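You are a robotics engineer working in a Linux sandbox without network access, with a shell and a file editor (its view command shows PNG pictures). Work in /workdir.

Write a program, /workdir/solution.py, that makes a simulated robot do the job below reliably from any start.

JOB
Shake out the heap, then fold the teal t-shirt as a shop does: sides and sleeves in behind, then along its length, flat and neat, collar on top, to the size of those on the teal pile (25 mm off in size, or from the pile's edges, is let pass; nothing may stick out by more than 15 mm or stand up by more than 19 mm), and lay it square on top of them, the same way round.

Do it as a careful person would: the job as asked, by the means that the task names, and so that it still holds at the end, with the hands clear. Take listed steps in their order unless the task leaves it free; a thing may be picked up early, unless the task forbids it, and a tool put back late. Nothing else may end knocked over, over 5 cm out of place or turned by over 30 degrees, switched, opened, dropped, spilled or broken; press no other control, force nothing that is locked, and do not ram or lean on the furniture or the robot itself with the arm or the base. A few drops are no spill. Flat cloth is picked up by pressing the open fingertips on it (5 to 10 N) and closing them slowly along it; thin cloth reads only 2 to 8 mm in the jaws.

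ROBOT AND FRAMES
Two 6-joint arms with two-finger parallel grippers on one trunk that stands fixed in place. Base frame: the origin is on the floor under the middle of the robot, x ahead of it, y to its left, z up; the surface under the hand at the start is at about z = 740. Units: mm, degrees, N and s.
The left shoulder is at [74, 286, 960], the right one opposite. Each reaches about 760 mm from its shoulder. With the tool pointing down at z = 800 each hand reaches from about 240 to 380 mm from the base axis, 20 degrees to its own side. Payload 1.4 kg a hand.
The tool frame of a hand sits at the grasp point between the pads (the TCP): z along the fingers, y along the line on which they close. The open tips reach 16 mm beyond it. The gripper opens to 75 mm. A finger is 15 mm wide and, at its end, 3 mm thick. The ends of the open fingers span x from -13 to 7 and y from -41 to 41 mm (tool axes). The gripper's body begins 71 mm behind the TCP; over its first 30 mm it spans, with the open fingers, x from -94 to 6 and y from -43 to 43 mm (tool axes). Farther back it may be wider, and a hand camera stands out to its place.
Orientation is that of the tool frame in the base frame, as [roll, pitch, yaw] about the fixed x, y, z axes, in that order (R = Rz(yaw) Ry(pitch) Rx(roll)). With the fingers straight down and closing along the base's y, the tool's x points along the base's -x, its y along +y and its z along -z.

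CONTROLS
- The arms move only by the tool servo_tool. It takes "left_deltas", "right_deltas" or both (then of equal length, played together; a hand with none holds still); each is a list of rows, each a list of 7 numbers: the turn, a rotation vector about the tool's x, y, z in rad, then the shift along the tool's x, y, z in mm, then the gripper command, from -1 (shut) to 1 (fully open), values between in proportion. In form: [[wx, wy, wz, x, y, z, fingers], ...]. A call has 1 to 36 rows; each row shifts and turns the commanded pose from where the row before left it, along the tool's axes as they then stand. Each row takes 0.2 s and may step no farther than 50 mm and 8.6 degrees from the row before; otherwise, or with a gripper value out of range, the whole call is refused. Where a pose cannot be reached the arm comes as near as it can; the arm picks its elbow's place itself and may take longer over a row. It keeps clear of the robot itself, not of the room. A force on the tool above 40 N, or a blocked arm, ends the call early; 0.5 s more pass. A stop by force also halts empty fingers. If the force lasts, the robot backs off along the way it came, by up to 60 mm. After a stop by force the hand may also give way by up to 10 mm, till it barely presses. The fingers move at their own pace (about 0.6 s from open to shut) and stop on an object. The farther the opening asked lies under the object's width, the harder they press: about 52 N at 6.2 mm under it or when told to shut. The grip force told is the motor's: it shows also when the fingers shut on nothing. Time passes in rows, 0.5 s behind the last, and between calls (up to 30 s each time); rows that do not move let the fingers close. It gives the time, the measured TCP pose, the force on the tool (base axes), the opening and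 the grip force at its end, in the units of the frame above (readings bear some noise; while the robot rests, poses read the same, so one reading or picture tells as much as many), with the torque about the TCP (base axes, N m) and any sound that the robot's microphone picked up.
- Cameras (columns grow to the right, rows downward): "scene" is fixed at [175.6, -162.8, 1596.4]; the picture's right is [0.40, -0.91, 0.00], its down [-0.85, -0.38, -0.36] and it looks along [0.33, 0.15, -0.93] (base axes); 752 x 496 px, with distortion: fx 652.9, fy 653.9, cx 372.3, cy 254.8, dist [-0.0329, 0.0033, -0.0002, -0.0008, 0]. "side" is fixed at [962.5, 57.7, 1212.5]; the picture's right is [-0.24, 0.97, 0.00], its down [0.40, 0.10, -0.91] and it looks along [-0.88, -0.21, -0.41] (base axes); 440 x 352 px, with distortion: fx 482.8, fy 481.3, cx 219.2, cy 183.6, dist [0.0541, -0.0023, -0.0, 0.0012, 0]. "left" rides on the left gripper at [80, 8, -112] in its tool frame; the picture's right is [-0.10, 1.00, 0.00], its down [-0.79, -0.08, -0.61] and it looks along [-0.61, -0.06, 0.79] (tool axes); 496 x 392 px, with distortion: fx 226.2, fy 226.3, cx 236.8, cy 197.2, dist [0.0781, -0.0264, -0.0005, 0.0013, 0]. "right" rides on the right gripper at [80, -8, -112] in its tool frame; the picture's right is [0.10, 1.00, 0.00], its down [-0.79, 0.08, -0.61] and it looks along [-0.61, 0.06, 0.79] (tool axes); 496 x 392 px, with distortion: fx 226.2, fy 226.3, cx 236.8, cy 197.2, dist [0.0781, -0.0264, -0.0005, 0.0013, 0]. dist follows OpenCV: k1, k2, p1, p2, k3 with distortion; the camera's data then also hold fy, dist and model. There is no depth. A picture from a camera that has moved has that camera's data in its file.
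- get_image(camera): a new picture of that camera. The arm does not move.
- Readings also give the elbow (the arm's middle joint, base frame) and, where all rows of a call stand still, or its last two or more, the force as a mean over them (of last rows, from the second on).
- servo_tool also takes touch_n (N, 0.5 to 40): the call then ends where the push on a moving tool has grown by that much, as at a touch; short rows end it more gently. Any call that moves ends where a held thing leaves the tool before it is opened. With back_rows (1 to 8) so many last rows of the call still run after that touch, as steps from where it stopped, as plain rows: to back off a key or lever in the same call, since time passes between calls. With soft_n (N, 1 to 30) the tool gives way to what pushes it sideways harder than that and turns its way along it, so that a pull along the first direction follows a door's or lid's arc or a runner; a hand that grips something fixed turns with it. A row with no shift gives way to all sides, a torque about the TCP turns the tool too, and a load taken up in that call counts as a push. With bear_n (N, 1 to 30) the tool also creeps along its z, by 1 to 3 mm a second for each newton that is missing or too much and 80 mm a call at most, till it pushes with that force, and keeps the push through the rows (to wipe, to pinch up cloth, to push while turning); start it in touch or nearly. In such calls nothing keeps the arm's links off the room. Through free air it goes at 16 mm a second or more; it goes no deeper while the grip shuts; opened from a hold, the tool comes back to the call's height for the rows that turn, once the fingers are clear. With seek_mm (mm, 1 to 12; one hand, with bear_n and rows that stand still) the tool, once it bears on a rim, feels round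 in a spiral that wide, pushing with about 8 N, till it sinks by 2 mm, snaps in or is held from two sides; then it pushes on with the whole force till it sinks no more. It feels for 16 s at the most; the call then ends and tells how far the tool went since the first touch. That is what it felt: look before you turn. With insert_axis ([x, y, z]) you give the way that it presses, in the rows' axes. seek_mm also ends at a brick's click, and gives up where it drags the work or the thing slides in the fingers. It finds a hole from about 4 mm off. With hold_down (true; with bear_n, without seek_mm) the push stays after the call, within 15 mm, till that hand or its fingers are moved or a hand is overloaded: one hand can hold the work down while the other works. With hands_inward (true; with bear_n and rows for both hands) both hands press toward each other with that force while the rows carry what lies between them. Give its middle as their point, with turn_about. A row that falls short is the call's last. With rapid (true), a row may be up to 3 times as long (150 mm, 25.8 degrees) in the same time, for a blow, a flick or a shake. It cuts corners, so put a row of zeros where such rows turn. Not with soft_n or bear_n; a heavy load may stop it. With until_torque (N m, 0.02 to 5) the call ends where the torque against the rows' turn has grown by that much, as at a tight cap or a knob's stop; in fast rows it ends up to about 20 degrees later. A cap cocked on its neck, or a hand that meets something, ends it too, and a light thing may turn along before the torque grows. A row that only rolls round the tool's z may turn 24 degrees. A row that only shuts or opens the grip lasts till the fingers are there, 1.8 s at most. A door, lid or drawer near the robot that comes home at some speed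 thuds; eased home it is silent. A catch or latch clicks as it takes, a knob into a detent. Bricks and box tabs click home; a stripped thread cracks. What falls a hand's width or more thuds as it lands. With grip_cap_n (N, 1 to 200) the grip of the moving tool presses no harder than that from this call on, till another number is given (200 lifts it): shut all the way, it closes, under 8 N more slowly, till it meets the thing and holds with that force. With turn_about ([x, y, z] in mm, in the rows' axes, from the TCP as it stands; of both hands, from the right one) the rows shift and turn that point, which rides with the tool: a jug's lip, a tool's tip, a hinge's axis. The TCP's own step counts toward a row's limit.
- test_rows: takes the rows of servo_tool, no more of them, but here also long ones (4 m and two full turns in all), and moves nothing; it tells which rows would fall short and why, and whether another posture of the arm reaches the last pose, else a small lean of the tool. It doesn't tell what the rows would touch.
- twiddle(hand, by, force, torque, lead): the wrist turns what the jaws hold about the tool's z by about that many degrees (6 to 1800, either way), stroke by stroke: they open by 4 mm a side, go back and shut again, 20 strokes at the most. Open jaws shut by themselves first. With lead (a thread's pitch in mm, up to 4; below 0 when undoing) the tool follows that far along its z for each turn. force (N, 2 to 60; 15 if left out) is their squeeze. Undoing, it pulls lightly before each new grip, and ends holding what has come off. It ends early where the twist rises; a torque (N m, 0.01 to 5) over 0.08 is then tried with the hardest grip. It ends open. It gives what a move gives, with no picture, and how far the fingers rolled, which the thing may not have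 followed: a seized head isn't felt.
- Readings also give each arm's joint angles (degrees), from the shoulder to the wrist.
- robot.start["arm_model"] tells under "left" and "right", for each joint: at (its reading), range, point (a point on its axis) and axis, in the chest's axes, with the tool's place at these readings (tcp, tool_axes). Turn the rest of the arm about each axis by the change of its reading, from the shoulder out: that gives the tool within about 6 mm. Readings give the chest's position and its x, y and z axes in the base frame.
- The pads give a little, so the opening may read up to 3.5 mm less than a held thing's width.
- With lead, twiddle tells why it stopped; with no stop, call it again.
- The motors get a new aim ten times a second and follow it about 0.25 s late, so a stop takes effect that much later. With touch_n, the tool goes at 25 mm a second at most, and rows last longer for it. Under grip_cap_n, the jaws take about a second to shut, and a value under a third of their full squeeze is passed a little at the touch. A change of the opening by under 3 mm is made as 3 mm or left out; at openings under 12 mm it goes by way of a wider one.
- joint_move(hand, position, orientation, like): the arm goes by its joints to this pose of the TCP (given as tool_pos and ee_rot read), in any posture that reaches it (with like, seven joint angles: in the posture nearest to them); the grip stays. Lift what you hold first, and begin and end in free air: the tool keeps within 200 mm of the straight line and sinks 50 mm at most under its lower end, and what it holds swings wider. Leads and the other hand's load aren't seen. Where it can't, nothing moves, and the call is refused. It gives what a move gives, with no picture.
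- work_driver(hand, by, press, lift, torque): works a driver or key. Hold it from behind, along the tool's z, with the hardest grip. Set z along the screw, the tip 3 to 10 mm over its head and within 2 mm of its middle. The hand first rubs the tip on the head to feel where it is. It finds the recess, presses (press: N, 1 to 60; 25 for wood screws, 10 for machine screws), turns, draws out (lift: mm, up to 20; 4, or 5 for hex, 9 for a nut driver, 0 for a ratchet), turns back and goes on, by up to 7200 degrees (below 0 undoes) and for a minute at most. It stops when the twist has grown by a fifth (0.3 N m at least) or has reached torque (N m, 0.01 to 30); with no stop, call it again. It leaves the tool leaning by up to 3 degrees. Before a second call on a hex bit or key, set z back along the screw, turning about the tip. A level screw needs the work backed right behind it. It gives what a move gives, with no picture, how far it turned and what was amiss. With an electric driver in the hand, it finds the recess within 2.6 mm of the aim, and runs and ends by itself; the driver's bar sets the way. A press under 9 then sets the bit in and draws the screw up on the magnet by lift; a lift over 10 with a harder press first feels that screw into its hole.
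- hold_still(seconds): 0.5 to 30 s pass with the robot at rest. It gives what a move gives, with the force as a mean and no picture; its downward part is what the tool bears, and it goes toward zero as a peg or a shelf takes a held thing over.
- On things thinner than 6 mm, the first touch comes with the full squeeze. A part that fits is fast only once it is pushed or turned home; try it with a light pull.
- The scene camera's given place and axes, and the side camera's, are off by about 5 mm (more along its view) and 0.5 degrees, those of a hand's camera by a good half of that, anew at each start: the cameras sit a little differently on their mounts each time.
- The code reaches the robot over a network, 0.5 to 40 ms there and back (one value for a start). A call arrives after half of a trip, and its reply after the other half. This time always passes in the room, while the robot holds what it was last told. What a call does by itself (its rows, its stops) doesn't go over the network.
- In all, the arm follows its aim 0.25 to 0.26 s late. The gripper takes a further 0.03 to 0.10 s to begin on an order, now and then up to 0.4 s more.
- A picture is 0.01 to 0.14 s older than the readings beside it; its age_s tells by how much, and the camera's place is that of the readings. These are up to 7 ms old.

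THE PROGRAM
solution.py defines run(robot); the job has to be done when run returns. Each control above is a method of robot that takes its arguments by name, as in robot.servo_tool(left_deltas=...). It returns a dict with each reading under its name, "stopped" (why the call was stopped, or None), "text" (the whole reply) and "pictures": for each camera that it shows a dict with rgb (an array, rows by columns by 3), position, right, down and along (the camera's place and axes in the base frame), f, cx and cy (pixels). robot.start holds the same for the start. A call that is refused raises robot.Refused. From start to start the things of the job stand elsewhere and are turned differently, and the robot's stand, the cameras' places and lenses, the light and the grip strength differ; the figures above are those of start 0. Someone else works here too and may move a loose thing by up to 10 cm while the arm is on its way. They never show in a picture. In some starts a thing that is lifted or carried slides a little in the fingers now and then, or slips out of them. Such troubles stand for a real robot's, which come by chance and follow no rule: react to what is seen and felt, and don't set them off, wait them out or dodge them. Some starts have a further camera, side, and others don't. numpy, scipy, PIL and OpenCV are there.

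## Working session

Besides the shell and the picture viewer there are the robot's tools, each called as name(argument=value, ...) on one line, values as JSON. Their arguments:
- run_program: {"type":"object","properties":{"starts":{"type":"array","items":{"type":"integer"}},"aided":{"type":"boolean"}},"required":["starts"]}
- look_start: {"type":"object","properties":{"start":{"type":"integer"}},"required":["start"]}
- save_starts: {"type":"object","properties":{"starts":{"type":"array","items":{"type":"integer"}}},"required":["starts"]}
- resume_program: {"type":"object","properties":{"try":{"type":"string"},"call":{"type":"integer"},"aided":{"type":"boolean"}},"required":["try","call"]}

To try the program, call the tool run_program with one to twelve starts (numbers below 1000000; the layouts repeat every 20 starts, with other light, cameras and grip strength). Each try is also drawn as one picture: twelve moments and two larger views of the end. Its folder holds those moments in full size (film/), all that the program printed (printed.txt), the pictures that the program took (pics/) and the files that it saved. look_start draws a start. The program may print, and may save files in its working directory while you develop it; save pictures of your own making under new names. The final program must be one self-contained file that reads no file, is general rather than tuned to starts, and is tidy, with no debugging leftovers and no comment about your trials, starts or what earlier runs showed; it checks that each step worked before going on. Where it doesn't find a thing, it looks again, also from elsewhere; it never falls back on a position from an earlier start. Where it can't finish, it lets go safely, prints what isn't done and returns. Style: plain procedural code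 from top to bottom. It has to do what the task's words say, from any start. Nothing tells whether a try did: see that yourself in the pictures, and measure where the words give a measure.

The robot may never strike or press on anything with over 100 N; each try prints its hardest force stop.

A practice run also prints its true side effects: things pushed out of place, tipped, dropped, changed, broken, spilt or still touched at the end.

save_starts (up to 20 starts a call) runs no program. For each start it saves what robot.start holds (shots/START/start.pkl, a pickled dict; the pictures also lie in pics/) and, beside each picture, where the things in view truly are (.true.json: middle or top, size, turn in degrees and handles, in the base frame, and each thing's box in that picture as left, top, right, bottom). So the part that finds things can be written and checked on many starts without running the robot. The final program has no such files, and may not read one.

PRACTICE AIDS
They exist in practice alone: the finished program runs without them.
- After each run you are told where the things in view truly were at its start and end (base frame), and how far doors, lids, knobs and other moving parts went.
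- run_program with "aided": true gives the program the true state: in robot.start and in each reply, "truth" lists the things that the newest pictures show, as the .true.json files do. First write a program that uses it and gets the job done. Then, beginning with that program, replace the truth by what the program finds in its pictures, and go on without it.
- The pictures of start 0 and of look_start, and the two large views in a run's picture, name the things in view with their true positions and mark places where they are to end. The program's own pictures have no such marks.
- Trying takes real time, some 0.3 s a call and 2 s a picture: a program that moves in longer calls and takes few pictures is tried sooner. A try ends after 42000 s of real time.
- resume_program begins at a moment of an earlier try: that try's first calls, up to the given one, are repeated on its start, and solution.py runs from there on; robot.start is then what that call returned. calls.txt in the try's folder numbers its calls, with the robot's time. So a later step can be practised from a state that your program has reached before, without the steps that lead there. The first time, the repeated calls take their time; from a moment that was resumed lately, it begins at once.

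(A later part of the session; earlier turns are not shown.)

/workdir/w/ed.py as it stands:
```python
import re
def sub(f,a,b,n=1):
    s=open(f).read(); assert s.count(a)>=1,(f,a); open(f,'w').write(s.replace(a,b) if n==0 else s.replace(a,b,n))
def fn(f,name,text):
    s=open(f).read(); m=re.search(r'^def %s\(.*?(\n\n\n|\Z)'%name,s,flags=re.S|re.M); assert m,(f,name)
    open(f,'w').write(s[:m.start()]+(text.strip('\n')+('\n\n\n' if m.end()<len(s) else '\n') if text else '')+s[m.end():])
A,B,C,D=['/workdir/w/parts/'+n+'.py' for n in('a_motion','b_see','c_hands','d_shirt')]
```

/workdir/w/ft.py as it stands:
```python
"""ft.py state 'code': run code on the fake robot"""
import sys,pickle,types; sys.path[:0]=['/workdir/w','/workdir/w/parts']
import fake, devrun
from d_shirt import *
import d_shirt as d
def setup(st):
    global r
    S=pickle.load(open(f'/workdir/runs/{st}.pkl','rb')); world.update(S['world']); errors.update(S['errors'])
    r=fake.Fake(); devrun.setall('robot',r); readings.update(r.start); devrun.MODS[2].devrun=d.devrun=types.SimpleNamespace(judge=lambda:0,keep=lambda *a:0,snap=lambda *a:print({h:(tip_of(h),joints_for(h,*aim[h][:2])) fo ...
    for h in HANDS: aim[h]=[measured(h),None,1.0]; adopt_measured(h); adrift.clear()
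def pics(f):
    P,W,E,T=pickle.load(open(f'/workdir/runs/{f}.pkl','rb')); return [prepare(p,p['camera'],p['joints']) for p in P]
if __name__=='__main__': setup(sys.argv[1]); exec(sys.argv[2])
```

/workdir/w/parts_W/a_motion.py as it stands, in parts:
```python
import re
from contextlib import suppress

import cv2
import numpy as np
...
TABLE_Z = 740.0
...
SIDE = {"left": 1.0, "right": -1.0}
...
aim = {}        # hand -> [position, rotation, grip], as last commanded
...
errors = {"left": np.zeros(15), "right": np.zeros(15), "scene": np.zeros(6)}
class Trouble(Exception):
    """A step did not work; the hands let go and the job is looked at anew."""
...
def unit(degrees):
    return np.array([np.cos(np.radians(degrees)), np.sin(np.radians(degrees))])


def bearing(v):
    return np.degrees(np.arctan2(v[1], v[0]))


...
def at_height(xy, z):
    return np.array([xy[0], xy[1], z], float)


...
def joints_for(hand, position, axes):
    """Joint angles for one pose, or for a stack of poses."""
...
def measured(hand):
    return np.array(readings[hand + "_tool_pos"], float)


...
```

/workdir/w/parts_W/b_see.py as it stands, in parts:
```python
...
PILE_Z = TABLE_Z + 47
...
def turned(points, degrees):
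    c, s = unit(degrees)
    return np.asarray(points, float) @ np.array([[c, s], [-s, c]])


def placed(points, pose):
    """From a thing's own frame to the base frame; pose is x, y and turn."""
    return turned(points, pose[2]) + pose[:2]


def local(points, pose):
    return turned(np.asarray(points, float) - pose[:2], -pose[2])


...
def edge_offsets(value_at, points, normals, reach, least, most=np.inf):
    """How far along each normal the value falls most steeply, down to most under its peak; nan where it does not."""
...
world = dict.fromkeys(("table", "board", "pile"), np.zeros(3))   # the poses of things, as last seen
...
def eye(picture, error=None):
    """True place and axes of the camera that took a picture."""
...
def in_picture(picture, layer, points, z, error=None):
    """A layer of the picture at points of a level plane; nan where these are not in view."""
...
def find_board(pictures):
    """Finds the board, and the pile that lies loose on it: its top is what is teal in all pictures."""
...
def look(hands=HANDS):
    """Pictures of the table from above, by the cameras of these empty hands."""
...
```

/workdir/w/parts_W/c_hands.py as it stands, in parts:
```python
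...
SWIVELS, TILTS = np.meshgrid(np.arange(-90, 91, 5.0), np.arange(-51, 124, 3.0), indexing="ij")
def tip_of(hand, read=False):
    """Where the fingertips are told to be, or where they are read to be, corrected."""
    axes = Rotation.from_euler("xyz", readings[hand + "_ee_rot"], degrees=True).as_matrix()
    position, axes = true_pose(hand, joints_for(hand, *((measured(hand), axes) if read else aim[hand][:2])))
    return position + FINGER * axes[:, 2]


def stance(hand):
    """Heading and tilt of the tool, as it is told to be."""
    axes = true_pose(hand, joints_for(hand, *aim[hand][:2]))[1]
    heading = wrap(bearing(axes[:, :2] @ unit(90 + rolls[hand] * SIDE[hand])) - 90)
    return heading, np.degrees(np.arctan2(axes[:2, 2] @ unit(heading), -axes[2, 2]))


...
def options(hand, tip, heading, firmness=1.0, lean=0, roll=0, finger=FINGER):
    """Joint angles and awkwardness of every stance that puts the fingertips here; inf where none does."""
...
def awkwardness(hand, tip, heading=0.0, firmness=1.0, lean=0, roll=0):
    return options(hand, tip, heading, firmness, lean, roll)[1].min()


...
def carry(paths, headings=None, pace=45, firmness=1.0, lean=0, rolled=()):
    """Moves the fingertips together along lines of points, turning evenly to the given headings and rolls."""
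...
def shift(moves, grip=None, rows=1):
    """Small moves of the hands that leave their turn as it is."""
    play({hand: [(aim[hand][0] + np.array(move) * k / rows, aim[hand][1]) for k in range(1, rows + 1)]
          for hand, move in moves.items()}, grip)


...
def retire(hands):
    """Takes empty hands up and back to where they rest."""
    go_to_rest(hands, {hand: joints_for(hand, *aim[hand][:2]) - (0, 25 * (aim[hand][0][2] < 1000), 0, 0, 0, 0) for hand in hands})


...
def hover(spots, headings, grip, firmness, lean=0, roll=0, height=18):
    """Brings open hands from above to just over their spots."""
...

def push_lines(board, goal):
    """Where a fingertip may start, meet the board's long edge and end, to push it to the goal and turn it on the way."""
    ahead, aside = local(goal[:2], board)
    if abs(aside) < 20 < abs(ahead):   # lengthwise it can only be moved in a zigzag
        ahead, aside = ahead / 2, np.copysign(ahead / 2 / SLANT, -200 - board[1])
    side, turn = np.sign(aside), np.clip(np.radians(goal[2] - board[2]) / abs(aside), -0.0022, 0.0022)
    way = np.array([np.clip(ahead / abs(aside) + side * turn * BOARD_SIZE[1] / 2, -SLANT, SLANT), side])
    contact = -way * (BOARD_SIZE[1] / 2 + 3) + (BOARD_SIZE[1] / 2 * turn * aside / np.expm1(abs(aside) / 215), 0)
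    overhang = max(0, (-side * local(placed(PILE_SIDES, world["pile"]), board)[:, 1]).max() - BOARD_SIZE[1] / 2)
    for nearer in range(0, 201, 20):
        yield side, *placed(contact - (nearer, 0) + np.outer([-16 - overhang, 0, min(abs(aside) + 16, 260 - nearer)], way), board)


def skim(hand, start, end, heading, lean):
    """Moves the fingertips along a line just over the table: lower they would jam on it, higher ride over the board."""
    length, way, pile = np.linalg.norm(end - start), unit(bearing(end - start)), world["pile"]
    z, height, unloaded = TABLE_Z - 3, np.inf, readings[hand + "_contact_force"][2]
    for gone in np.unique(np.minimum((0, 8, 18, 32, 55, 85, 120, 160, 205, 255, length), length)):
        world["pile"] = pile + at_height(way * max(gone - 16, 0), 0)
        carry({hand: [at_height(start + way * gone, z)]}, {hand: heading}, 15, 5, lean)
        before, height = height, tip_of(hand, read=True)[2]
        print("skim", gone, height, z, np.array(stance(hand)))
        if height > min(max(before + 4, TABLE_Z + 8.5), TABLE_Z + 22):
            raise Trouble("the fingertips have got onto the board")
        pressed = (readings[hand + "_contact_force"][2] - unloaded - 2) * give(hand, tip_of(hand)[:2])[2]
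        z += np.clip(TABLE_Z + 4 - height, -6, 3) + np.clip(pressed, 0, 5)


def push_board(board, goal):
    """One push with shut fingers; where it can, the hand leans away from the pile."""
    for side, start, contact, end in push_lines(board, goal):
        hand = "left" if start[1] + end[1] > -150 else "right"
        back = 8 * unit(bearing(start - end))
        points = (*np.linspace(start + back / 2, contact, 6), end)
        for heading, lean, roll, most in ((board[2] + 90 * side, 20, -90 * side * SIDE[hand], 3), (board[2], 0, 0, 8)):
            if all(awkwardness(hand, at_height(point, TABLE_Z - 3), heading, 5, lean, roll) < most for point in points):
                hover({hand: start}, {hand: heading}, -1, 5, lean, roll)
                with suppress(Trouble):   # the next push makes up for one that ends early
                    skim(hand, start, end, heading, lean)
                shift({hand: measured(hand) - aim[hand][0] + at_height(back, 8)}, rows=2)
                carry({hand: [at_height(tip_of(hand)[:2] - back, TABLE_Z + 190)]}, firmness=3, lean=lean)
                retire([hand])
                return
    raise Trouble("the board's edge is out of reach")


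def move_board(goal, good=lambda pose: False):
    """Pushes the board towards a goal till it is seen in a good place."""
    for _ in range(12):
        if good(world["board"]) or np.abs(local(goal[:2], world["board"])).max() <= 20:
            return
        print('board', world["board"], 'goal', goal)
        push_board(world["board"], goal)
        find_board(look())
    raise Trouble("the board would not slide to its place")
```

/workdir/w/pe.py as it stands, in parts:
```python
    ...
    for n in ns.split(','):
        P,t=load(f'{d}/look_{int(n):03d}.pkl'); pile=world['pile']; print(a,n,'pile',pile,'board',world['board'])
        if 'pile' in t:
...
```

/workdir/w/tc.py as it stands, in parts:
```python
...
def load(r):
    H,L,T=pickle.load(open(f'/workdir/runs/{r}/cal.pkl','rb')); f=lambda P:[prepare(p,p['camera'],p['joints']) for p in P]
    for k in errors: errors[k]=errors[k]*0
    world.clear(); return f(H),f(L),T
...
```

```bash
cd /workdir; cat > /tmp/t13.py <<'E'
import c_hands
def setw(f): W,E=pickle.load(open(f'runs/{f}.pkl','rb'))[1:3]; world.update(W); errors.update(E); d.peek=d.look=lambda *a:pics(f)
setw('093_start313/look_083'); print(errors['right'])
sk=c_hands.skim
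def skim2(*a):
    print(a, stance(a[0]), joints_for(a[0],*aim[a[0]][:2]))
    try: sk(*a)
    except Trouble as t: print('T',t); raise
c_hands.skim=skim2
push_board(world['board'],np.array([405,-599,0.]))
for z in (758,747,737):
    j,c=options('right',np.array([472,-783.,z]),91.4,5,20,90); ok=np.isfinite(c)
    print(z,c.min(),ok.sum(),sorted(zip(c[ok].round(1),SWIVELS[ok],TILTS[ok]))[:8])
    j,c=options('right',np.array([472,-783.,z]),1.4,5,0,0); ok=np.isfinite(c)
    print(z,c.min(),ok.sum(),sorted(zip(c[ok].round(1),SWIVELS[ok],TILTS[ok]))[:8])
E
python3 w/ft.py 077_start130/st/116 "$(cat /tmp/t13.py)" 2>&1 | cut -c1-300;  sh w/seg.sh 093_start313 464 585 | grep -vE "R  \|l" | cut -c1-120;  python3 - <<'E'
import pickle,glob,numpy as np
np.set_printoptions(precision=1,suppress=True)
for f in sorted(glob.glob('/workdir/runs/093_start313/look_*.pkl'))[-13:]:
    W=pickle.load(open(f,'rb'))[1]; print(f[-7:-4],W['board'],W['pile'])
E
```

```text
[ 0.1  0.4  0.4  0.5 -1.6 -0.1  0.4 -0.6 -1.  -0.5  0.   0.   0.2  2.7 -0.6]
('right', array([ 483.6, -780.4]), array([ 430. , -688.5]), 1.4445066427147517, 0) (-3.555493357285229, 48.00000000000001) [-56.8  80.1  30.2  34.7  38.1 -41.6]
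T the right hand cannot reach [ 484. -780.  748.]
Traceback (most recent call last):
  File "/workdir/w/ft.py", line 13, in <module>
    if __name__=='__main__': setup(sys.argv[1]); exec(sys.argv[2])
                                                 ~~~~^^^^^^^^^^^^^
  File "<string>", line 10, in <module>
  File "/workdir/w/parts/c_hands.py", line 264, in push_board
    shift({hand: measured(hand) - aim[hand][0] + at_height(back, 8)}, rows=2)
    ~~~~~^^^^^^^^^^^^^^^^^^^^^^^^^^^^^^^^^^^^^^^^^^^^^^^^^^^^^^^^^^^^^^^^^^^^
  File "/workdir/w/parts/c_hands.py", line 99, in shift
    play({hand: [(aim[hand][0] + np.array(move) * k / rows, aim[hand][1]) for k in range(1, rows + 1)]
    ~~~~^^^^^^^^^^^^^^^^^^^^^^^^^^^^^^^^^^^^^^^^^^^^^^^^^^^^^^^^^^^^^^^^^^^^^^^^^^^^^^^^^^^^^^^^^^^^^^
  File "/workdir/w/parts/a_motion.py", line 147, in play
    reply = robot.servo_tool(rapid=rapid, **deltas)
  File "/workdir/w/fake.py", line 26, in servo_tool
    q=joints_for(h,*s.p[h][:2]); assert np.linalg.norm(pose_for(h,q)[0]-s.p[h][0])<.5 and (q>JOINT_LOW-4).all() and (q<JOINT_HIGH+4).all(),(h,q)
                                        ^^^^^^^^^^^^^^^^^^^^^^^^^^^^^^^^^^^^^^^^^^^^^^^^^^^^^^^^^^^^^^^^^^^^^^^^^^^^^^^^^^^^^^^^^^^^^^^^^^
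AssertionError: ('right', array([-56.8,  84. ,  21.3,  39.7,  38.1, -41.7]))
#471 1r 570.4s 0  |l 334,261,1111 e0,-0,0 F0,-1,2 w0.0 |r 336,-301,1111 e-1,-1,-0 F1,0,1 w0.0
#472 1r 571.2s 0  |l 334,261,1111 e0,-0,0 F0,-1,1 w0.0 |r 337,-301,1111 e-0,-1,-1 F1,-1,1 w0.0
LOOK 472
PEEK 472
packet [622.1  67.   -1.2] 98.0 0.0502114164904861 [[-139, -138, -140, -141, -144, -145, -145, -146, -147, -147, -146, -
board [ 417.9 -598.7   -2.4] goal [ 379.1 -236.    -0. ]
#473 6r 574.5s 8R  |r 423,-790,835 e-1,-5,8 F-2,3,1 w0.0
#474 2r 575.5s 2  |r 424,-790,784 e-1,-5,9 F0,-2,1 w0.0
#475 1r 576.4s 2  |r 426,-788,764 e0,-3,10 F-2,4,2 w0.0
skim 0.0 747.0018977383957 737.0 [-2.4 45. ]
#476 1r 577.2s 1  |r 426,-787,764 e1,-10,13 F-0,-4,3 w0.0
skim 8.0 747.1047440900492 733.9981022616043 [-2.4 45. ]
#477 2r 578.1s 1  |r 426,-786,764 e2,-19,15 F2,-7,1 w0.0
skim 18.0 747.0485171067228 731.981969376111 [-2.4 45. ]
#478 2r 578.9s 1  |r 425,-780,764 e3,-26,18 F2,-6,2 w0.0
skim 32.0 747.2001078415384 728.9334522693882 [-2.4 45. ]
#479 2r 579.8s 2  |r 425,-761,763 e4,-31,21 F1,-5,3 w0.0
skim 55.0 746.6271623377213 725.7333444278498 [-2.4 45. ]
#480 3r 581.0s 3  |r 427,-735,763 e7,-34,21 F2,-6,1 w0.0
skim 85.0 746.0473563661133 725.0130600594308 [-2.4 39. ]
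#481 3r 582.1s 3  |r 428,-700,762 e10,-35,22 F1,-5,3 w0.0
skim 120.0 745.1354364049499 722.9657036933176 [-2.4 36. ]
#482 2r 583.3s 3  |r 428,-656,761 e14,-31,21 F2,-5,2 w0.0
skim 160.0 744.8981964230358 723.6697242095986 [-2.4 36. ]
#483 3r 584.6s 4  |r 429,-616,760 e17,-36,21 F2,-4,3 w0.0
skim 205.0 744.0517167159359 722.7715277865628 [-2.4 30. ]
#484 3r 586.0s 4  |r 429,-565,760 e20,-36,20 F0,-5,4 w0.0
skim 255.0 743.330025202895 722.719811070627 [-2.4 27. ]
#485 2r 586.9s 2  |r 427,-538,759 e20,-32,18 F-0,-4,5 w0.0
skim 278.3586763671932 743.1898350269621 725.1445793640196 [-2.4 27. ]
#486 2r 587.9s 2  |r 427,-546,770 e-0,1,3 F-2,2,0 w0.0
#487 2r 589.2s 4  |r 425,-537,941 e-0,-1,-6 F0,-1,-1 w0.0
#488 2r 590.8s 5R  |r 338,-300,1114 e2,0,2 F0,-0,1 w0.0
LOOK 495
board [ 404.2 -369.4    0.5] goal [404.1  64.   -0. ]
#496 2r 601.1s 6R  |r 406,-558,832 e0,-2,7 F1,1,0 w0.0
#497 1r 602.1s 2  |r 406,-558,780 e1,-1,6 F0,0,1 w0.0
#498 1r 603.0s 2  |r 408,-560,760 e2,-3,7 F-0,1,1 w0.0
skim 0.0 744.2897386743086 737.0 [90.5 15. ]
#499 1r 603.8s 1  |r 408,-557,758 e2,-8,6 F3,-3,3 w0.0
skim 8.0 742.45463118454 736.7102613256914 [90.5 15. ]
#500 1r 604.5s 1  |r 408,-555,758 e2,-17,4 F4,-6,3 w0.0
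skim 18.0 742.4604682688424 738.2556301411514 [90.5 15. ]
#501 1r 605.2s 1  |r 410,-540,758 e3,-15,3 F4,-5,2 w0.0
skim 32.0 742.6087916373949 739.795161872309 [90.5 15. ]
#502 2r 606.2s 2  |r 410,-524,758 e4,-22,2 F4,-7,1 w0.0
skim 55.0 742.6763074351239 741.1863702349141 [90.5 15. ]
#503 2r 607.4s 3  |r 411,-494,758 e5,-23,-0 F2,-6,0 w0.0
skim 85.0 742.1407389717228 742.5100627997901 [90.5 15. ]
#504 2r 608.5s 3  |r 409,-451,758 e3,-15,-2 F1,-5,-1 w0.0
skim 120.0 742.353415585436 744.3693238280673 [90.5 15. ]
#505 3r 609.7s 3  |r 408,-408,757 e2,-13,-4 F4,-4,0 w0.0
skim 160.0 741.8864168175359 746.0159082426313 [90.5 15. ]
#506 3r 611.0s 4  |r 407,-362,759 e1,-11,-5 F2,-4,-1 w0.0
skim 205.0 743.1755827519853 748.1294914250955 [90.5 18. ]
#507 3r 612.4s 4  |r 406,-310,759 e1,-11,-5 F3,-3,-0 w0.0
skim 255.0 743.5564369161223 748.9539086731102 [90.5 18. ]
#508 2r 613.4s 2  |r 405,-289,760 e0,-11,-5 F0,-2,-1 w0.0
skim 276.00359113929403 743.9715767940738 749.3974717569879 [90.5 18. ]
#509 2r 614.3s 2  |r 402,-298,764 e-3,-1,-4 F-1,0,-1 w0.0
#510 2r 615.6s 4  |r 401,-291,940 e-2,-2,-6 F-1,-0,-1 w0.0
#511 2r 616.8s 3R  |r 339,-301,1115 e2,-1,4 F1,-1,1 w0.0
LOOK 518
board [ 395.7 -124.4    1. ] goal [404.1  64.   -0. ]
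#519 2r 626.8s 4R  |r 393,-309,830 e3,1,5 F1,-1,2 w0.0
#520 1r 627.8s 2  |r 393,-310,778 e3,0,5 F1,-1,1 w0.0
#521 1r 628.7s 2  |r 393,-311,757 e3,-0,5 F0,-0,0 w0.0
skim 0.0 741.8477351454951 737.0 [91. 21.]
#522 1r 629.5s 1  |r 393,-308,757 e3,-5,2 F1,-3,2 w0.0
skim 8.0 741.2279147570505 739.1522648545049 [91. 21.]
#523 1r 630.2s 1  |r 393,-298,757 e2,-5,-1 F2,-3,3 w0.0
skim 18.0 741.3646927220906 741.9243500974544 [91. 21.]
#524 2r 631.0s 1  |r 392,-284,758 e1,-6,-3 F1,-3,0 w0.0
skim 32.0 741.8894572293165 744.5596573753638 [91. 21.]
#525 3r 631.9s 2  |r 391,-262,758 e-0,-7,-4 F1,-4,-2 w0.0
skim 55.0 742.2470654096976 746.6702001460474 [91. 21.]
#526 4r 633.1s 3  |r 391,-232,760 e-1,-8,-5 F2,-2,-1 w0.0
skim 85.0 743.5264249257766 748.4231347363498 [91. 21.]
#527 3r 634.2s 3  |r 389,-199,760 e-3,-10,-5 F0,-2,-0 w0.0
skim 120.0 743.9688574740799 748.8967098105732 [91. 21.]
#528 2r 635.4s 3  |r 390,-158,764 e-3,-10,-2 F-2,-3,1 w0.0
skim 160.0 746.876869018163 748.9278523364933 [91. 21.]
#529 3r 636.7s 4  |r 394,-109,767 e0,-6,4 F-1,-1,0 w0.0
skim 205.0 749.6976165222875 746.0509833183303 [91. 21.]
#530 2r 637.7s 2  |r 396,-94,766 e3,-6,8 F-2,-2,2 w0.0
skim 220.48661336177963 748.4362127607685 740.3533667960428 [91. 21.]
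#531 2r 638.6s 2  |r 394,-103,768 e-2,-2,-5 F1,2,-2 w0.0
#532 2r 640.0s 4  |r 395,-97,943 e1,-3,-5 F-1,-1,-1 w0.0
#533 2r 641.5s 5R  |r 342,-299,1114 e5,1,3 F-0,1,-1 w0.0
LOOK 540
board [393.5  16.3   1.1] goal [404.1  64.   -0. ]
#541 2r 651.6s 4R  |r 356,-170,830 e4,-1,4 F1,0,0 w0.0
#542 1r 652.5s 2  |r 356,-170,778 e4,-2,4 F0,0,2 w0.0
#543 1r 653.5s 2  |r 357,-170,757 e4,-2,4 F0,-0,1 w0.0
skim 0.0 741.1900932913666 737.0 [91.1 21. ]
#544 1r 654.2s 1  |r 354,-163,758 e0,-3,2 F-1,-1,1 w0.0
skim 8.0 741.5584196493404 739.8099067086334 [91.1 21. ]
#545 1r 654.9s 1  |r 356,-153,761 e1,-3,2 F-2,-1,0 w0.0
skim 18.0 744.3361860560307 742.251487059293 [91.1 21. ]
#546 1r 655.7s 1  |r 358,-143,761 e1,-7,2 F-2,-2,1 w0.0
skim 32.0 744.4019483192535 741.9153010032624 [91.1 21. ]
#547 3r 656.6s 2  |r 360,-123,759 e-0,-10,1 F-2,-4,1 w0.0
skim 55.0 742.696740447876 741.5133526840089 [91.1 21. ]
#548 2r 657.6s 2  |r 362,-97,760 e-2,-9,-0 F-3,-3,2 w0.0
skim 80.67223743941027 742.6445257343157 742.8166122361329 [91.1 21. ]
#549 2r 658.5s 2  |r 360,-106,764 e0,-1,-3 F2,0,-2 w0.0
#550 2r 659.9s 4  |r 361,-101,942 e1,-3,-5 F-1,-1,-1 w0.0
#551 2r 661.3s 4R  |r 339,-299,1111 e2,1,0 F-2,0,-3 w0.0
LOOK 558
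LOOK 565
follow [622.1  67.   -1.2] [622.4  67.3  -1.1] 0.9391304347826087
#567 1r 681.9s 2  |l 653,222,780 e-1,0,4 F-2,0,2 w44.7 |r 644,-100,799 e1,-4,5 F-5,-0,2 w45.2
#568 2r 683.0s 3  |l 655,221,760 e1,-1,21 F-6,-1,4 w44.4 |r 648,-100,774 e4,-3,17 F-4,-0,4 w44.9
#569 9r 684.7s 5  |l 658,196,766 e2,2,8 F-7,-0,1 w44.7 |r 647,-69,782 e1,-1,9 F0,-1,1 w45.2
#572 20r 686.1s 4  |l 662,170,766 e3,3,8 F-3,-0,2 w44.7 |r 652,-44,782 e2,-4,9 F-5,-2,1 w45.2
#575 22r 687.4s 1  |l 662,169,767 e3,2,8 F-0,0,0 w6.4 |r 652,-43,781 e3,-3,9 F-4,-1,2 w4.3
grips {'left': array([ 36.9, 109.9, 744.7]), 'right': array([  37.4, -110.8,  740.7])}
#576 33r 689.2s 6  |l 632,181,834 e-0,-4,-8 F5,0,-1 w6.4 |r 622,-60,848 e1,-2,-8 F6,2,-3 w4.3
#579 50r 691.9s 10  |l 455,215,985 e3,-2,-3 F4,-0,-1 w6.4 |r 449,-27,996 e1,-0,-4 F3,2,-1 w4.3
#582 23r 693.1s 3  |l 385,215,988 e3,-2,-0 F3,-0,-0 w6.4 |r 381,-29,997 e2,-1,-3 F3,1,-0 w4.3
#585 44r 695.4s 8  |l 268,212,868 e3,-2,4 F1,-0,0 w6.1 |r 272,-21,877 e6,3,7 F1,-0,2 w4.3
428 [ 417.4 -598.7   -2.4] [ 405.5 -590.    -3.5]
472 [ 417.9 -598.7   -2.4] [ 405.9 -589.8   -3.4]
495 [ 417.9 -598.7   -2.4] [ 382.8 -328.5   -3.4]
518 [ 404.2 -369.4    0.5] [ 391.5 -110.5    0.7]
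540 [ 395.7 -124.4    1. ] [392.1  86.    0.4]
558 [393.5  16.3   1.1] [392.4 118.    2.2]
565 [399.5  65.4   0.2] [389.2 104.5   0.8]
626 [399.7  65.4   0.2] [389.5 104.6   0.8]
637 [399.7  65.4   0.2] [389.5 104.6   0.8]
662 [399.7  65.4   0.2] [ 483.4 -178.7    0.8]
685 [ 478.4 -169.3    1.5] [ 539.7 -375.7    7.5]
703 [ 545.6 -353.2    7.8] [ 558.4 -279.    10.2]
722 [ 552.9 -314.8   11.6] [ 570.9 -370.    13.9]
```

```bash
cd /workdir/w && PYTHONPATH=. python3 - <<'E'
from ed import *
sub(C,'''    z, height, unloaded = TABLE_Z - 3, np.inf, readings''','''    z, lowest, unloaded = TABLE_Z - 3, np.inf, readings''')
sub(C,'''        before, height = height, tip_of(hand, read=True)[2]
''','''        height = tip_of(hand, read=True)[2]
''')
sub(C,'''        if height > min(max(before + 4, TABLE_Z + 8.5), TABLE_Z + 22):
            raise Trouble("the fingertips have got onto the board")
''','''        if height > np.clip(lowest + 5, TABLE_Z + 8.5, TABLE_Z + 22):
            raise Trouble("the fingertips have got onto the board")
        lowest = min(lowest, height)
''')
sub(C,'''        z += np.clip(TABLE_Z + 4 - height, -6, 3) + np.clip(pressed, 0, 5)
''','''        z = min(z + np.clip(TABLE_Z + 4 - height, -6, 3) + np.clip(pressed, 0, 5), TABLE_Z + 5)
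''')
sub(C,'def push_lines(board, goal):','def push_lines(board, goal, in_vain):')
sub(C,'''to push it to the goal and turn it on the way."""
''','''to push it to the goal and turn it on the way.

    Each line is nearer to the robot than the one before; one is left out for each push that has been in vain."""
''')
sub(C,'for nearer in range(0, 201, 20):','for nearer in range(20 * in_vain, 201, 20):')
sub(C,'def push_board(board, goal):','def push_board(board, goal, in_vain):')
sub(C,'in push_lines(board, goal):','in push_lines(board, goal, in_vain):')
fn(C,'move_board','''
def move_board(goal, good=lambda pose: False):
    """Pushes the board towards a goal till it is seen in a good place."""
    in_vain = 0
    for _ in range(12):
        board = world["board"]
        if good(board) or np.abs(local(goal[:2], board)).max() <= 20:
            return
        print('board', board, 'goal', goal)
        push_board(board, goal, in_vain)
        find_board(look())
        in_vain = in_vain + 1 if np.linalg.norm(world["board"] - board) < 4 else 0
    raise Trouble("the board would not slide to its place")
''')
E
cd ..; cat > /tmp/t13.py <<'E'
import c_hands
def setw(f): W,E=pickle.load(open(f'runs/{f}.pkl','rb'))[1:3]; world.update(W); errors.update(E); d.peek=d.look=lambda *a:pics(f)
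sk=c_hands.skim
def skim2(*a):
    print(a, stance(a[0]), joints_for(a[0],*aim[a[0]][:2]))
    try: sk(*a)
    except Trouble as t: print('T',t); raise
c_hands.skim=skim2
for v in range(5):
  setup('077_start130/st/116'); setw('093_start313/look_083'); print('vain',v)
  try: push_board(world['board'],np.array([405,-599,0.]),v)
  except AssertionError as e: print(e)
E
python3 w/ft.py 077_start130/st/116 "$(cat /tmp/t13.py)" 2>&1 | grep -v skim | cut -c1-300; python3 - <<'E'
import cv2,numpy as np,glob
d='/workdir/runs/093_start308/'
fs=sorted(glob.glob(d+'snap_*_side.png')); print([f[-12:-9] for f in fs])
ims=[]
for n in (351,355,358,361,364,367,371,375,379,382,385,405):
    im=cv2.imread(d+f'snap_{n}_side.png'); im=np.clip(im*(220/np.percentile(im,95)),0,255).astype('u1'); cv2.putText(im,str(n),(4,14),0,.5,(0,0,255)); ims.append(im)
cv2.imwrite('/workdir/w/o.png',np.vstack([np.hstack(ims[i:i+4]) for i in (0,4,8)]))
E
```

```text
vain 0
('right', array([ 483.6, -780.4]), array([ 430. , -688.5]), 1.4445066427147517, 0) (-3.555493357285229, 48.00000000000001) [-56.8  80.1  30.2  34.7  38.1 -41.6]
T the right hand cannot reach [ 484. -780.  748.]
('right', array([-56.8,  84. ,  21.3,  39.7,  38.1, -41.7]))
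vain 1
('right', array([ 483.6, -780.4]), array([ 430. , -688.5]), 1.4445066427147517, 0) (-3.555493357285229, 48.00000000000001) [-56.8  80.1  30.2  34.7  38.1 -41.6]
T the right hand cannot reach [ 484. -780.  748.]
('right', array([-56.8,  84. ,  21.3,  39.7,  38.1, -41.7]))
vain 2
('right', array([ 483.6, -780.4]), array([ 430. , -688.5]), 1.4445066427147517, 0) (-3.555493357285229, 48.00000000000001) [-56.8  80.1  30.2  34.7  38.1 -41.6]
T the right hand cannot reach [ 484. -780.  748.]
('right', array([-56.8,  84. ,  21.3,  39.7,  38.1, -41.7]))
vain 3
('right', array([ 483.6, -780.4]), array([ 430. , -688.5]), 1.4445066427147517, 0) (-3.555493357285229, 48.00000000000001) [-56.8  80.1  30.2  34.7  38.1 -41.6]
T the right hand cannot reach [ 484. -780.  748.]
('right', array([-56.8,  84. ,  21.3,  39.7,  38.1, -41.7]))
vain 4
('right', array([ 483.6, -780.4]), array([ 430. , -688.5]), 1.4445066427147517, 0) (-3.555493357285229, 48.00000000000001) [-56.8  80.1  30.2  34.7  38.1 -41.6]
T the right hand cannot reach [ 484. -780.  748.]
('right', array([-56.8,  84. ,  21.3,  39.7,  38.1, -41.7]))
['148', '185', '188', '191', '194', '199', '203', '207', '210', '229', '232', '236', '239', '243', '247', '251', '254', '257', '348', '351', '355', '358', '361', '364', '367', '371', '375', '379', '382', '385', '405']
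```

View /workdir/w/o.png

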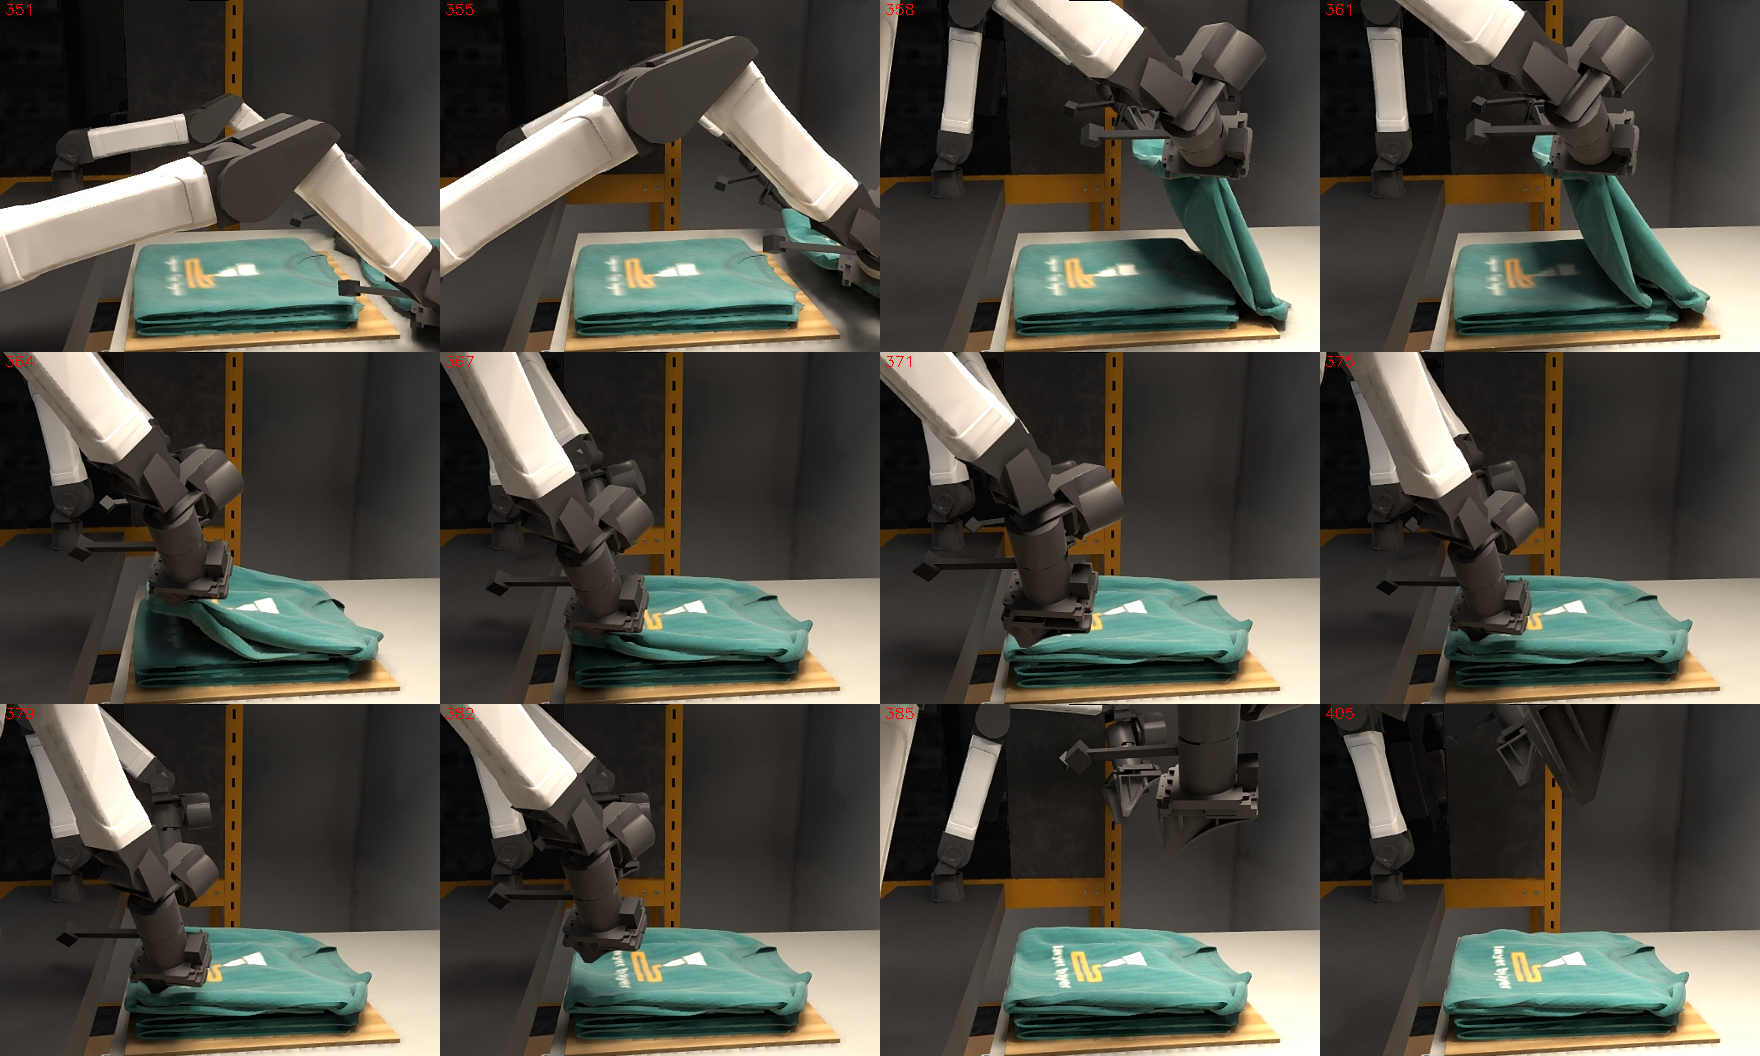

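```bash
cd /workdir/w && PYTHONPATH=. python3 - <<'E'
from ed import *
sub(C,'def push_lines(board, goal, in_vain):','def push_lines(board, goal):')
sub(C,'''to push it to the goal and turn it on the way.

    Each line is nearer to the robot than the one before; one is left out for each push that has been in vain."""
''','''to push it to the goal and turn it on the way."""
''')
sub(C,'for nearer in range(20 * in_vain, 201, 20):','for nearer in range(0, 201, 20):')
fn(C,'push_board','''
def pushes_in_reach(board, goal):
    """The hand, line and stance of every push that can be made, best first; where it can, the hand leans away from the pile."""
    for side, start, contact, end in push_lines(board, goal):
        hand = "left" if start[1] + end[1] > -150 else "right"
        points = (*np.linspace(start + 4 * unit(bearing(start - end)), contact, 6), end)
        for heading, lean, roll, most in ((board[2] + 90 * side, 20, -90 * side * SIDE[hand], 3), (board[2], 0, 0, 8)):
            if all(awkwardness(hand, at_height(point, TABLE_Z - 3), heading, 5, lean, roll) < most for point in points):
                yield hand, start, end, heading, lean, roll
    raise Trouble("the board's edge is out of reach")


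def push_board(hand, start, end, heading, lean, roll):
    """One push with shut fingers."""
    back = 8 * unit(bearing(start - end))
    hover({hand: start}, {hand: heading}, -1, 5, lean, roll)
    with suppress(Trouble):   # the next push makes up for one that ends early
        skim(hand, start, end, heading, lean)
    shift({hand: measured(hand) - aim[hand][0] + at_height(back, 8)}, rows=2)
    carry({hand: [at_height(tip_of(hand)[:2] - back, TABLE_Z + 190)]}, firmness=3, lean=lean)
    retire([hand])
''')
sub(C,'        push_board(board, goal, in_vain)\n','        push_board(*next(islice(pushes_in_reach(board, goal), in_vain, None)))\n')
sub(C,'till it is seen in a good place."""','till it is seen in a good place; a push that was in vain is not repeated."""')
sub(A,'from contextlib import suppress\n','from contextlib import suppress\nfrom itertools import islice\n')
E
cd ..; sed -i 's/push_board(world\[.board.\],np.array(\[405,-599,0.\]),v)/push_board(*next(islice(pushes_in_reach(world["board"],np.array([405,-599,0.])),v,None)))/; s/except AssertionError/except Exception/' /tmp/t13.py; python3 w/ft.py 077_start130/st/116 "$(cat /tmp/t13.py)" 2>&1 | grep -v skim | cut -c1-300; for d in runs/08[3-9]_* runs/09[01]_*; do echo $d $(grep JUDGE $d/log.txt | grep -o "top [0-9.]*" | tr '\n' ' '); done; grep -h JUDGE runs/091_*/log.txt | tail -2; python3 - <<'E'
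import glob,json
f=glob.glob('/workdir/shots/*/pics/*scene*.true.json')[0]
for t in json.load(open(f)) if isinstance(json.load(open(f)),list) else [json.load(open(f))]: print(t)
E
```

```text
vain 0
('right', array([ 483.6, -780.4]), array([ 430. , -688.5]), 1.4445066427147517, 0) (-3.555493357285229, 48.00000000000001) [-56.8  80.1  30.2  34.7  38.1 -41.6]
T the right hand cannot reach [ 484. -780.  748.]
('right', array([-56.8,  84. ,  21.3,  39.7,  38.1, -41.7]))
vain 1
('right', array([ 463.6, -780.9]), array([ 410., -689.]), 1.4445066427147517, 0) (-3.5554933572852576, 48.00000000000001) [-58.5  74.8  40.7  30.5  39.  -43.5]
vain 2
('right', array([ 443.6, -781.4]), array([ 390. , -689.5]), 1.4445066427147517, 0) (1.4445066427147708, 48.00000000000001) [-60.8  76.4  36.8  38.1  42.7 -51.6]
vain 3
('right', array([ 423.6, -781.9]), array([ 370. , -690.1]), 1.4445066427147517, 0) (1.4445066427147708, 48.00000000000001) [-62.6  72.8  43.8  36.1  43.5 -53.8]
vain 4
('right', array([ 403.6, -782.4]), array([ 350. , -690.6]), 1.4445066427147517, 0) (1.4445066427147708, 48.00000000000001) [-64.5  70.2  49.   35.1  44.3 -56.1]
runs/083_start165 top 38.0
runs/083_start177
runs/084_start180
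runs/084_start199
runs/085_start203 top 41.0
runs/085_start213
runs/086_start203
runs/087_start203
runs/088_start211
runs/088_start220
runs/089_start224
runs/089_start232 top 41.0
runs/090_start249
runs/090_start251
runs/091_start243 top 42.0 top 38.0 top 38.0 top 35.0 top 35.0 top 34.0 top 33.0 top 33.0
runs/091_start254 top 35.0 top 33.0 top 32.0 top 32.0 top 33.0 top 32.0 top 32.0 top 32.0
JUDGE corners [[-142, 121, 8], [-117, -146, 11], [194, -121, -5], [190, 148, -12]] neck [214, 25, -18] middle [33, 4, 9] top 32.0 own [[141, 55, 7], [122, -47, 4], [129, 40, 12], [74, -8, 4]] pile in board [-65.   10.3] -4.576838867045802
JUDGE corners [[190, 147, -13], [-141, 124, 8], [-119, -144, 11], [192, -123, -5]] neck [212, 24, -18] middle [32, 4, 9] top 32.0 own [[141, 55, 7], [120, -46, 4], [129, 40, 12], [73, -8, 4]] pile in board [-63.3  10.3] -3.979818723324831
{'time_s': 0.0, 'things': [{'name': 'teal t-shirt', 'centre': [503.0, -74.0, 784.0], 'corners': [[579.0, 12.0, 743.0], [362.0, -1.0, 747.0], [426.0, -179.0, 750.0], [575.0, -142.0, 801.0]], 'top_z': 884.0, 'own_corners': [[500.0, 20.0, 744.0], [521.0, -86.0, 742.0], [382.0, 13.0, 752.0], [566.0, -8.0, 741.0]], 'lies_open': 0.12, 'neck': [465.0, -182.0, 745.0], 'box': [367, 168, 504, 339]}, {'name': 'folded teal t-shirt', 'centre': [392.0, -472.0, 777.0], 'size': [286.0, 372.0, 20.0], 'yaw': -86.0, 'tilt': 0, 'foot_top_z': [768.0, 787.0], 'box': [596, 197, 758, 429]}, {'name': 'folded teal t-shirt', 'centre': [398.0, -477.0, 758.0], 'size': [286.0, 372.0, 20.0], 'yaw': -89.0, 'tilt': 0, 'foot_top_z': [748.0, 768.0], 'box': [597, 218, 649, 422]}, {'name': 'shirt board', 'centre': [400.0, -475.0, 744.0], 'size': [320.0, 390.0, 8.0], 'yaw': -88.0, 'tilt': 0, 'foot_top_z': [740.0, 748.0], 'box': [567, 189, 716, 443]},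 {'name': 'smoked cupboard door', 'centre': [-67.0, 484.0, 1228.0], 'handles': [[-227.0, 468.0, 884.0]], 'moves': 'turns', 'axis': [0.0, 0.0, 1.0], 'pivot': [190.0, 465.0, 860.0], 'now': 0.0, 'shut_open': [0.0, 110.0], 'box': [-15, 454, 2, 510]}]}
```

```bash
cd /workdir/w; for d in ../runs/093_*; do echo $d $(grep -B4 "^follow" $d/log.txt | grep LOOK | tail -1); done; cat > pe2.py <<'E'
"""edge position and height by two-camera triangulation, bare pile and with the shirt"""
from vl import *
import re
for d in sorted(glob.glob(f'/workdir/runs/{sys.argv[1]}_*')):
    L=open(d+'/log.txt').read(); a=re.findall(r'LOOK (\d+)\n(?:.*\n){0,2}follow',L)[-1]; b=re.findall(r'LOOK (\d+)\n(?:.*\n){0,4}pile ',L)[-1]
    pile=pickle.load(open(f'{d}/look_{int(b):03d}.pkl','rb'))[1]['pile']; print(d[-3:])
    for n,z in ((a,PILE_Z-6),(b,PILE_Z+12)):
        P,t=load(f'{d}/look_{int(n):03d}.pkl'); out=''
        for sgn in (1,-1):
            rows=[]
            for p in P:
                e=eye(p)[0]; el=local(e[:2],pile); pts=np.c_[np.arange(-40,121,8),[143*sgn]*21].astype(float)
                o=edge_offsets(lambda q:in_picture(p,'teal',q,z),placed(pts,pile),turned([(0,sgn)]*21,pile[2]),30,.3)
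                if np.isfinite(o).sum()>4: out+=f" {'LR'[sgn<0]}{np.nanmedian(o):+.0f}(k{(143-sgn*el[1])/(e[2]-z):.2f})"
            out+='  |'
        print('   ',n,out)
E
python3 pe2.py 093
```

```text
../runs/093_start300 LOOK 771
../runs/093_start304 LOOK 346
../runs/093_start306 LOOK 349
../runs/093_start308 LOOK 343
../runs/093_start309 LOOK 353
../runs/093_start311 LOOK 345
../runs/093_start313 LOOK 565
300
    771  L+0(k0.63) L-1(k0.08)  | R-13(k0.83) R-2(k-0.00)  |
    843  L+5(k0.66) L+1(k0.09)  | R+3(k0.88) R+4(k-0.01) R+5(k0.46)  |
304
    346  L-10(k0.58)  | R-3(k0.91) R+4(k0.05) R+1(k0.49)  |
    418  L-4(k0.61) L+0(k0.03)  | R+10(k0.96) R+8(k0.05) R+14(k0.51)  |
306
    349  L-2(k-0.03) L-1(k0.64) L-3(k0.11)  | R-7(k0.76) R+0(k-0.03) R-4(k0.41)  |
    421  L-2(k-0.03) L+3(k0.67) L+1(k0.11)  | R+11(k0.81) R+14(k-0.03) R+15(k0.43)  |
308
    343  L-6(k0.74) L-6(k0.18)  | R-3(k0.67) R+8(k-0.12)  |
    415  L+1(k0.77) L+2(k0.19)  | R+18(k0.71) R+16(k-0.13)  |
309
    353  L+0(k-0.10) L-2(k0.63) L-1(k0.07)  | R-13(k0.82) R-0(k0.00)  |
    425  L+3(k-0.10) L+0(k0.66) L+5(k0.07)  | R+9(k0.86) R+13(k0.00) R+8(k0.46)  |
311
    345  L-4(k0.66) L-3(k0.13)  | R-3(k0.75) R+2(k-0.04)  |
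    417  L+9(k0.68) L+8(k0.13)  | R+18(k0.79) R+11(k-0.04) R+14(k0.40)  |
313
    565  L-4(k0.82) L-5(k0.22)  | R-3(k0.58) R+4(k-0.20)  |
    637  L+16(k0.86) L+13(k0.22)  | R+17(k0.61) R+12(k-0.21)  |
```

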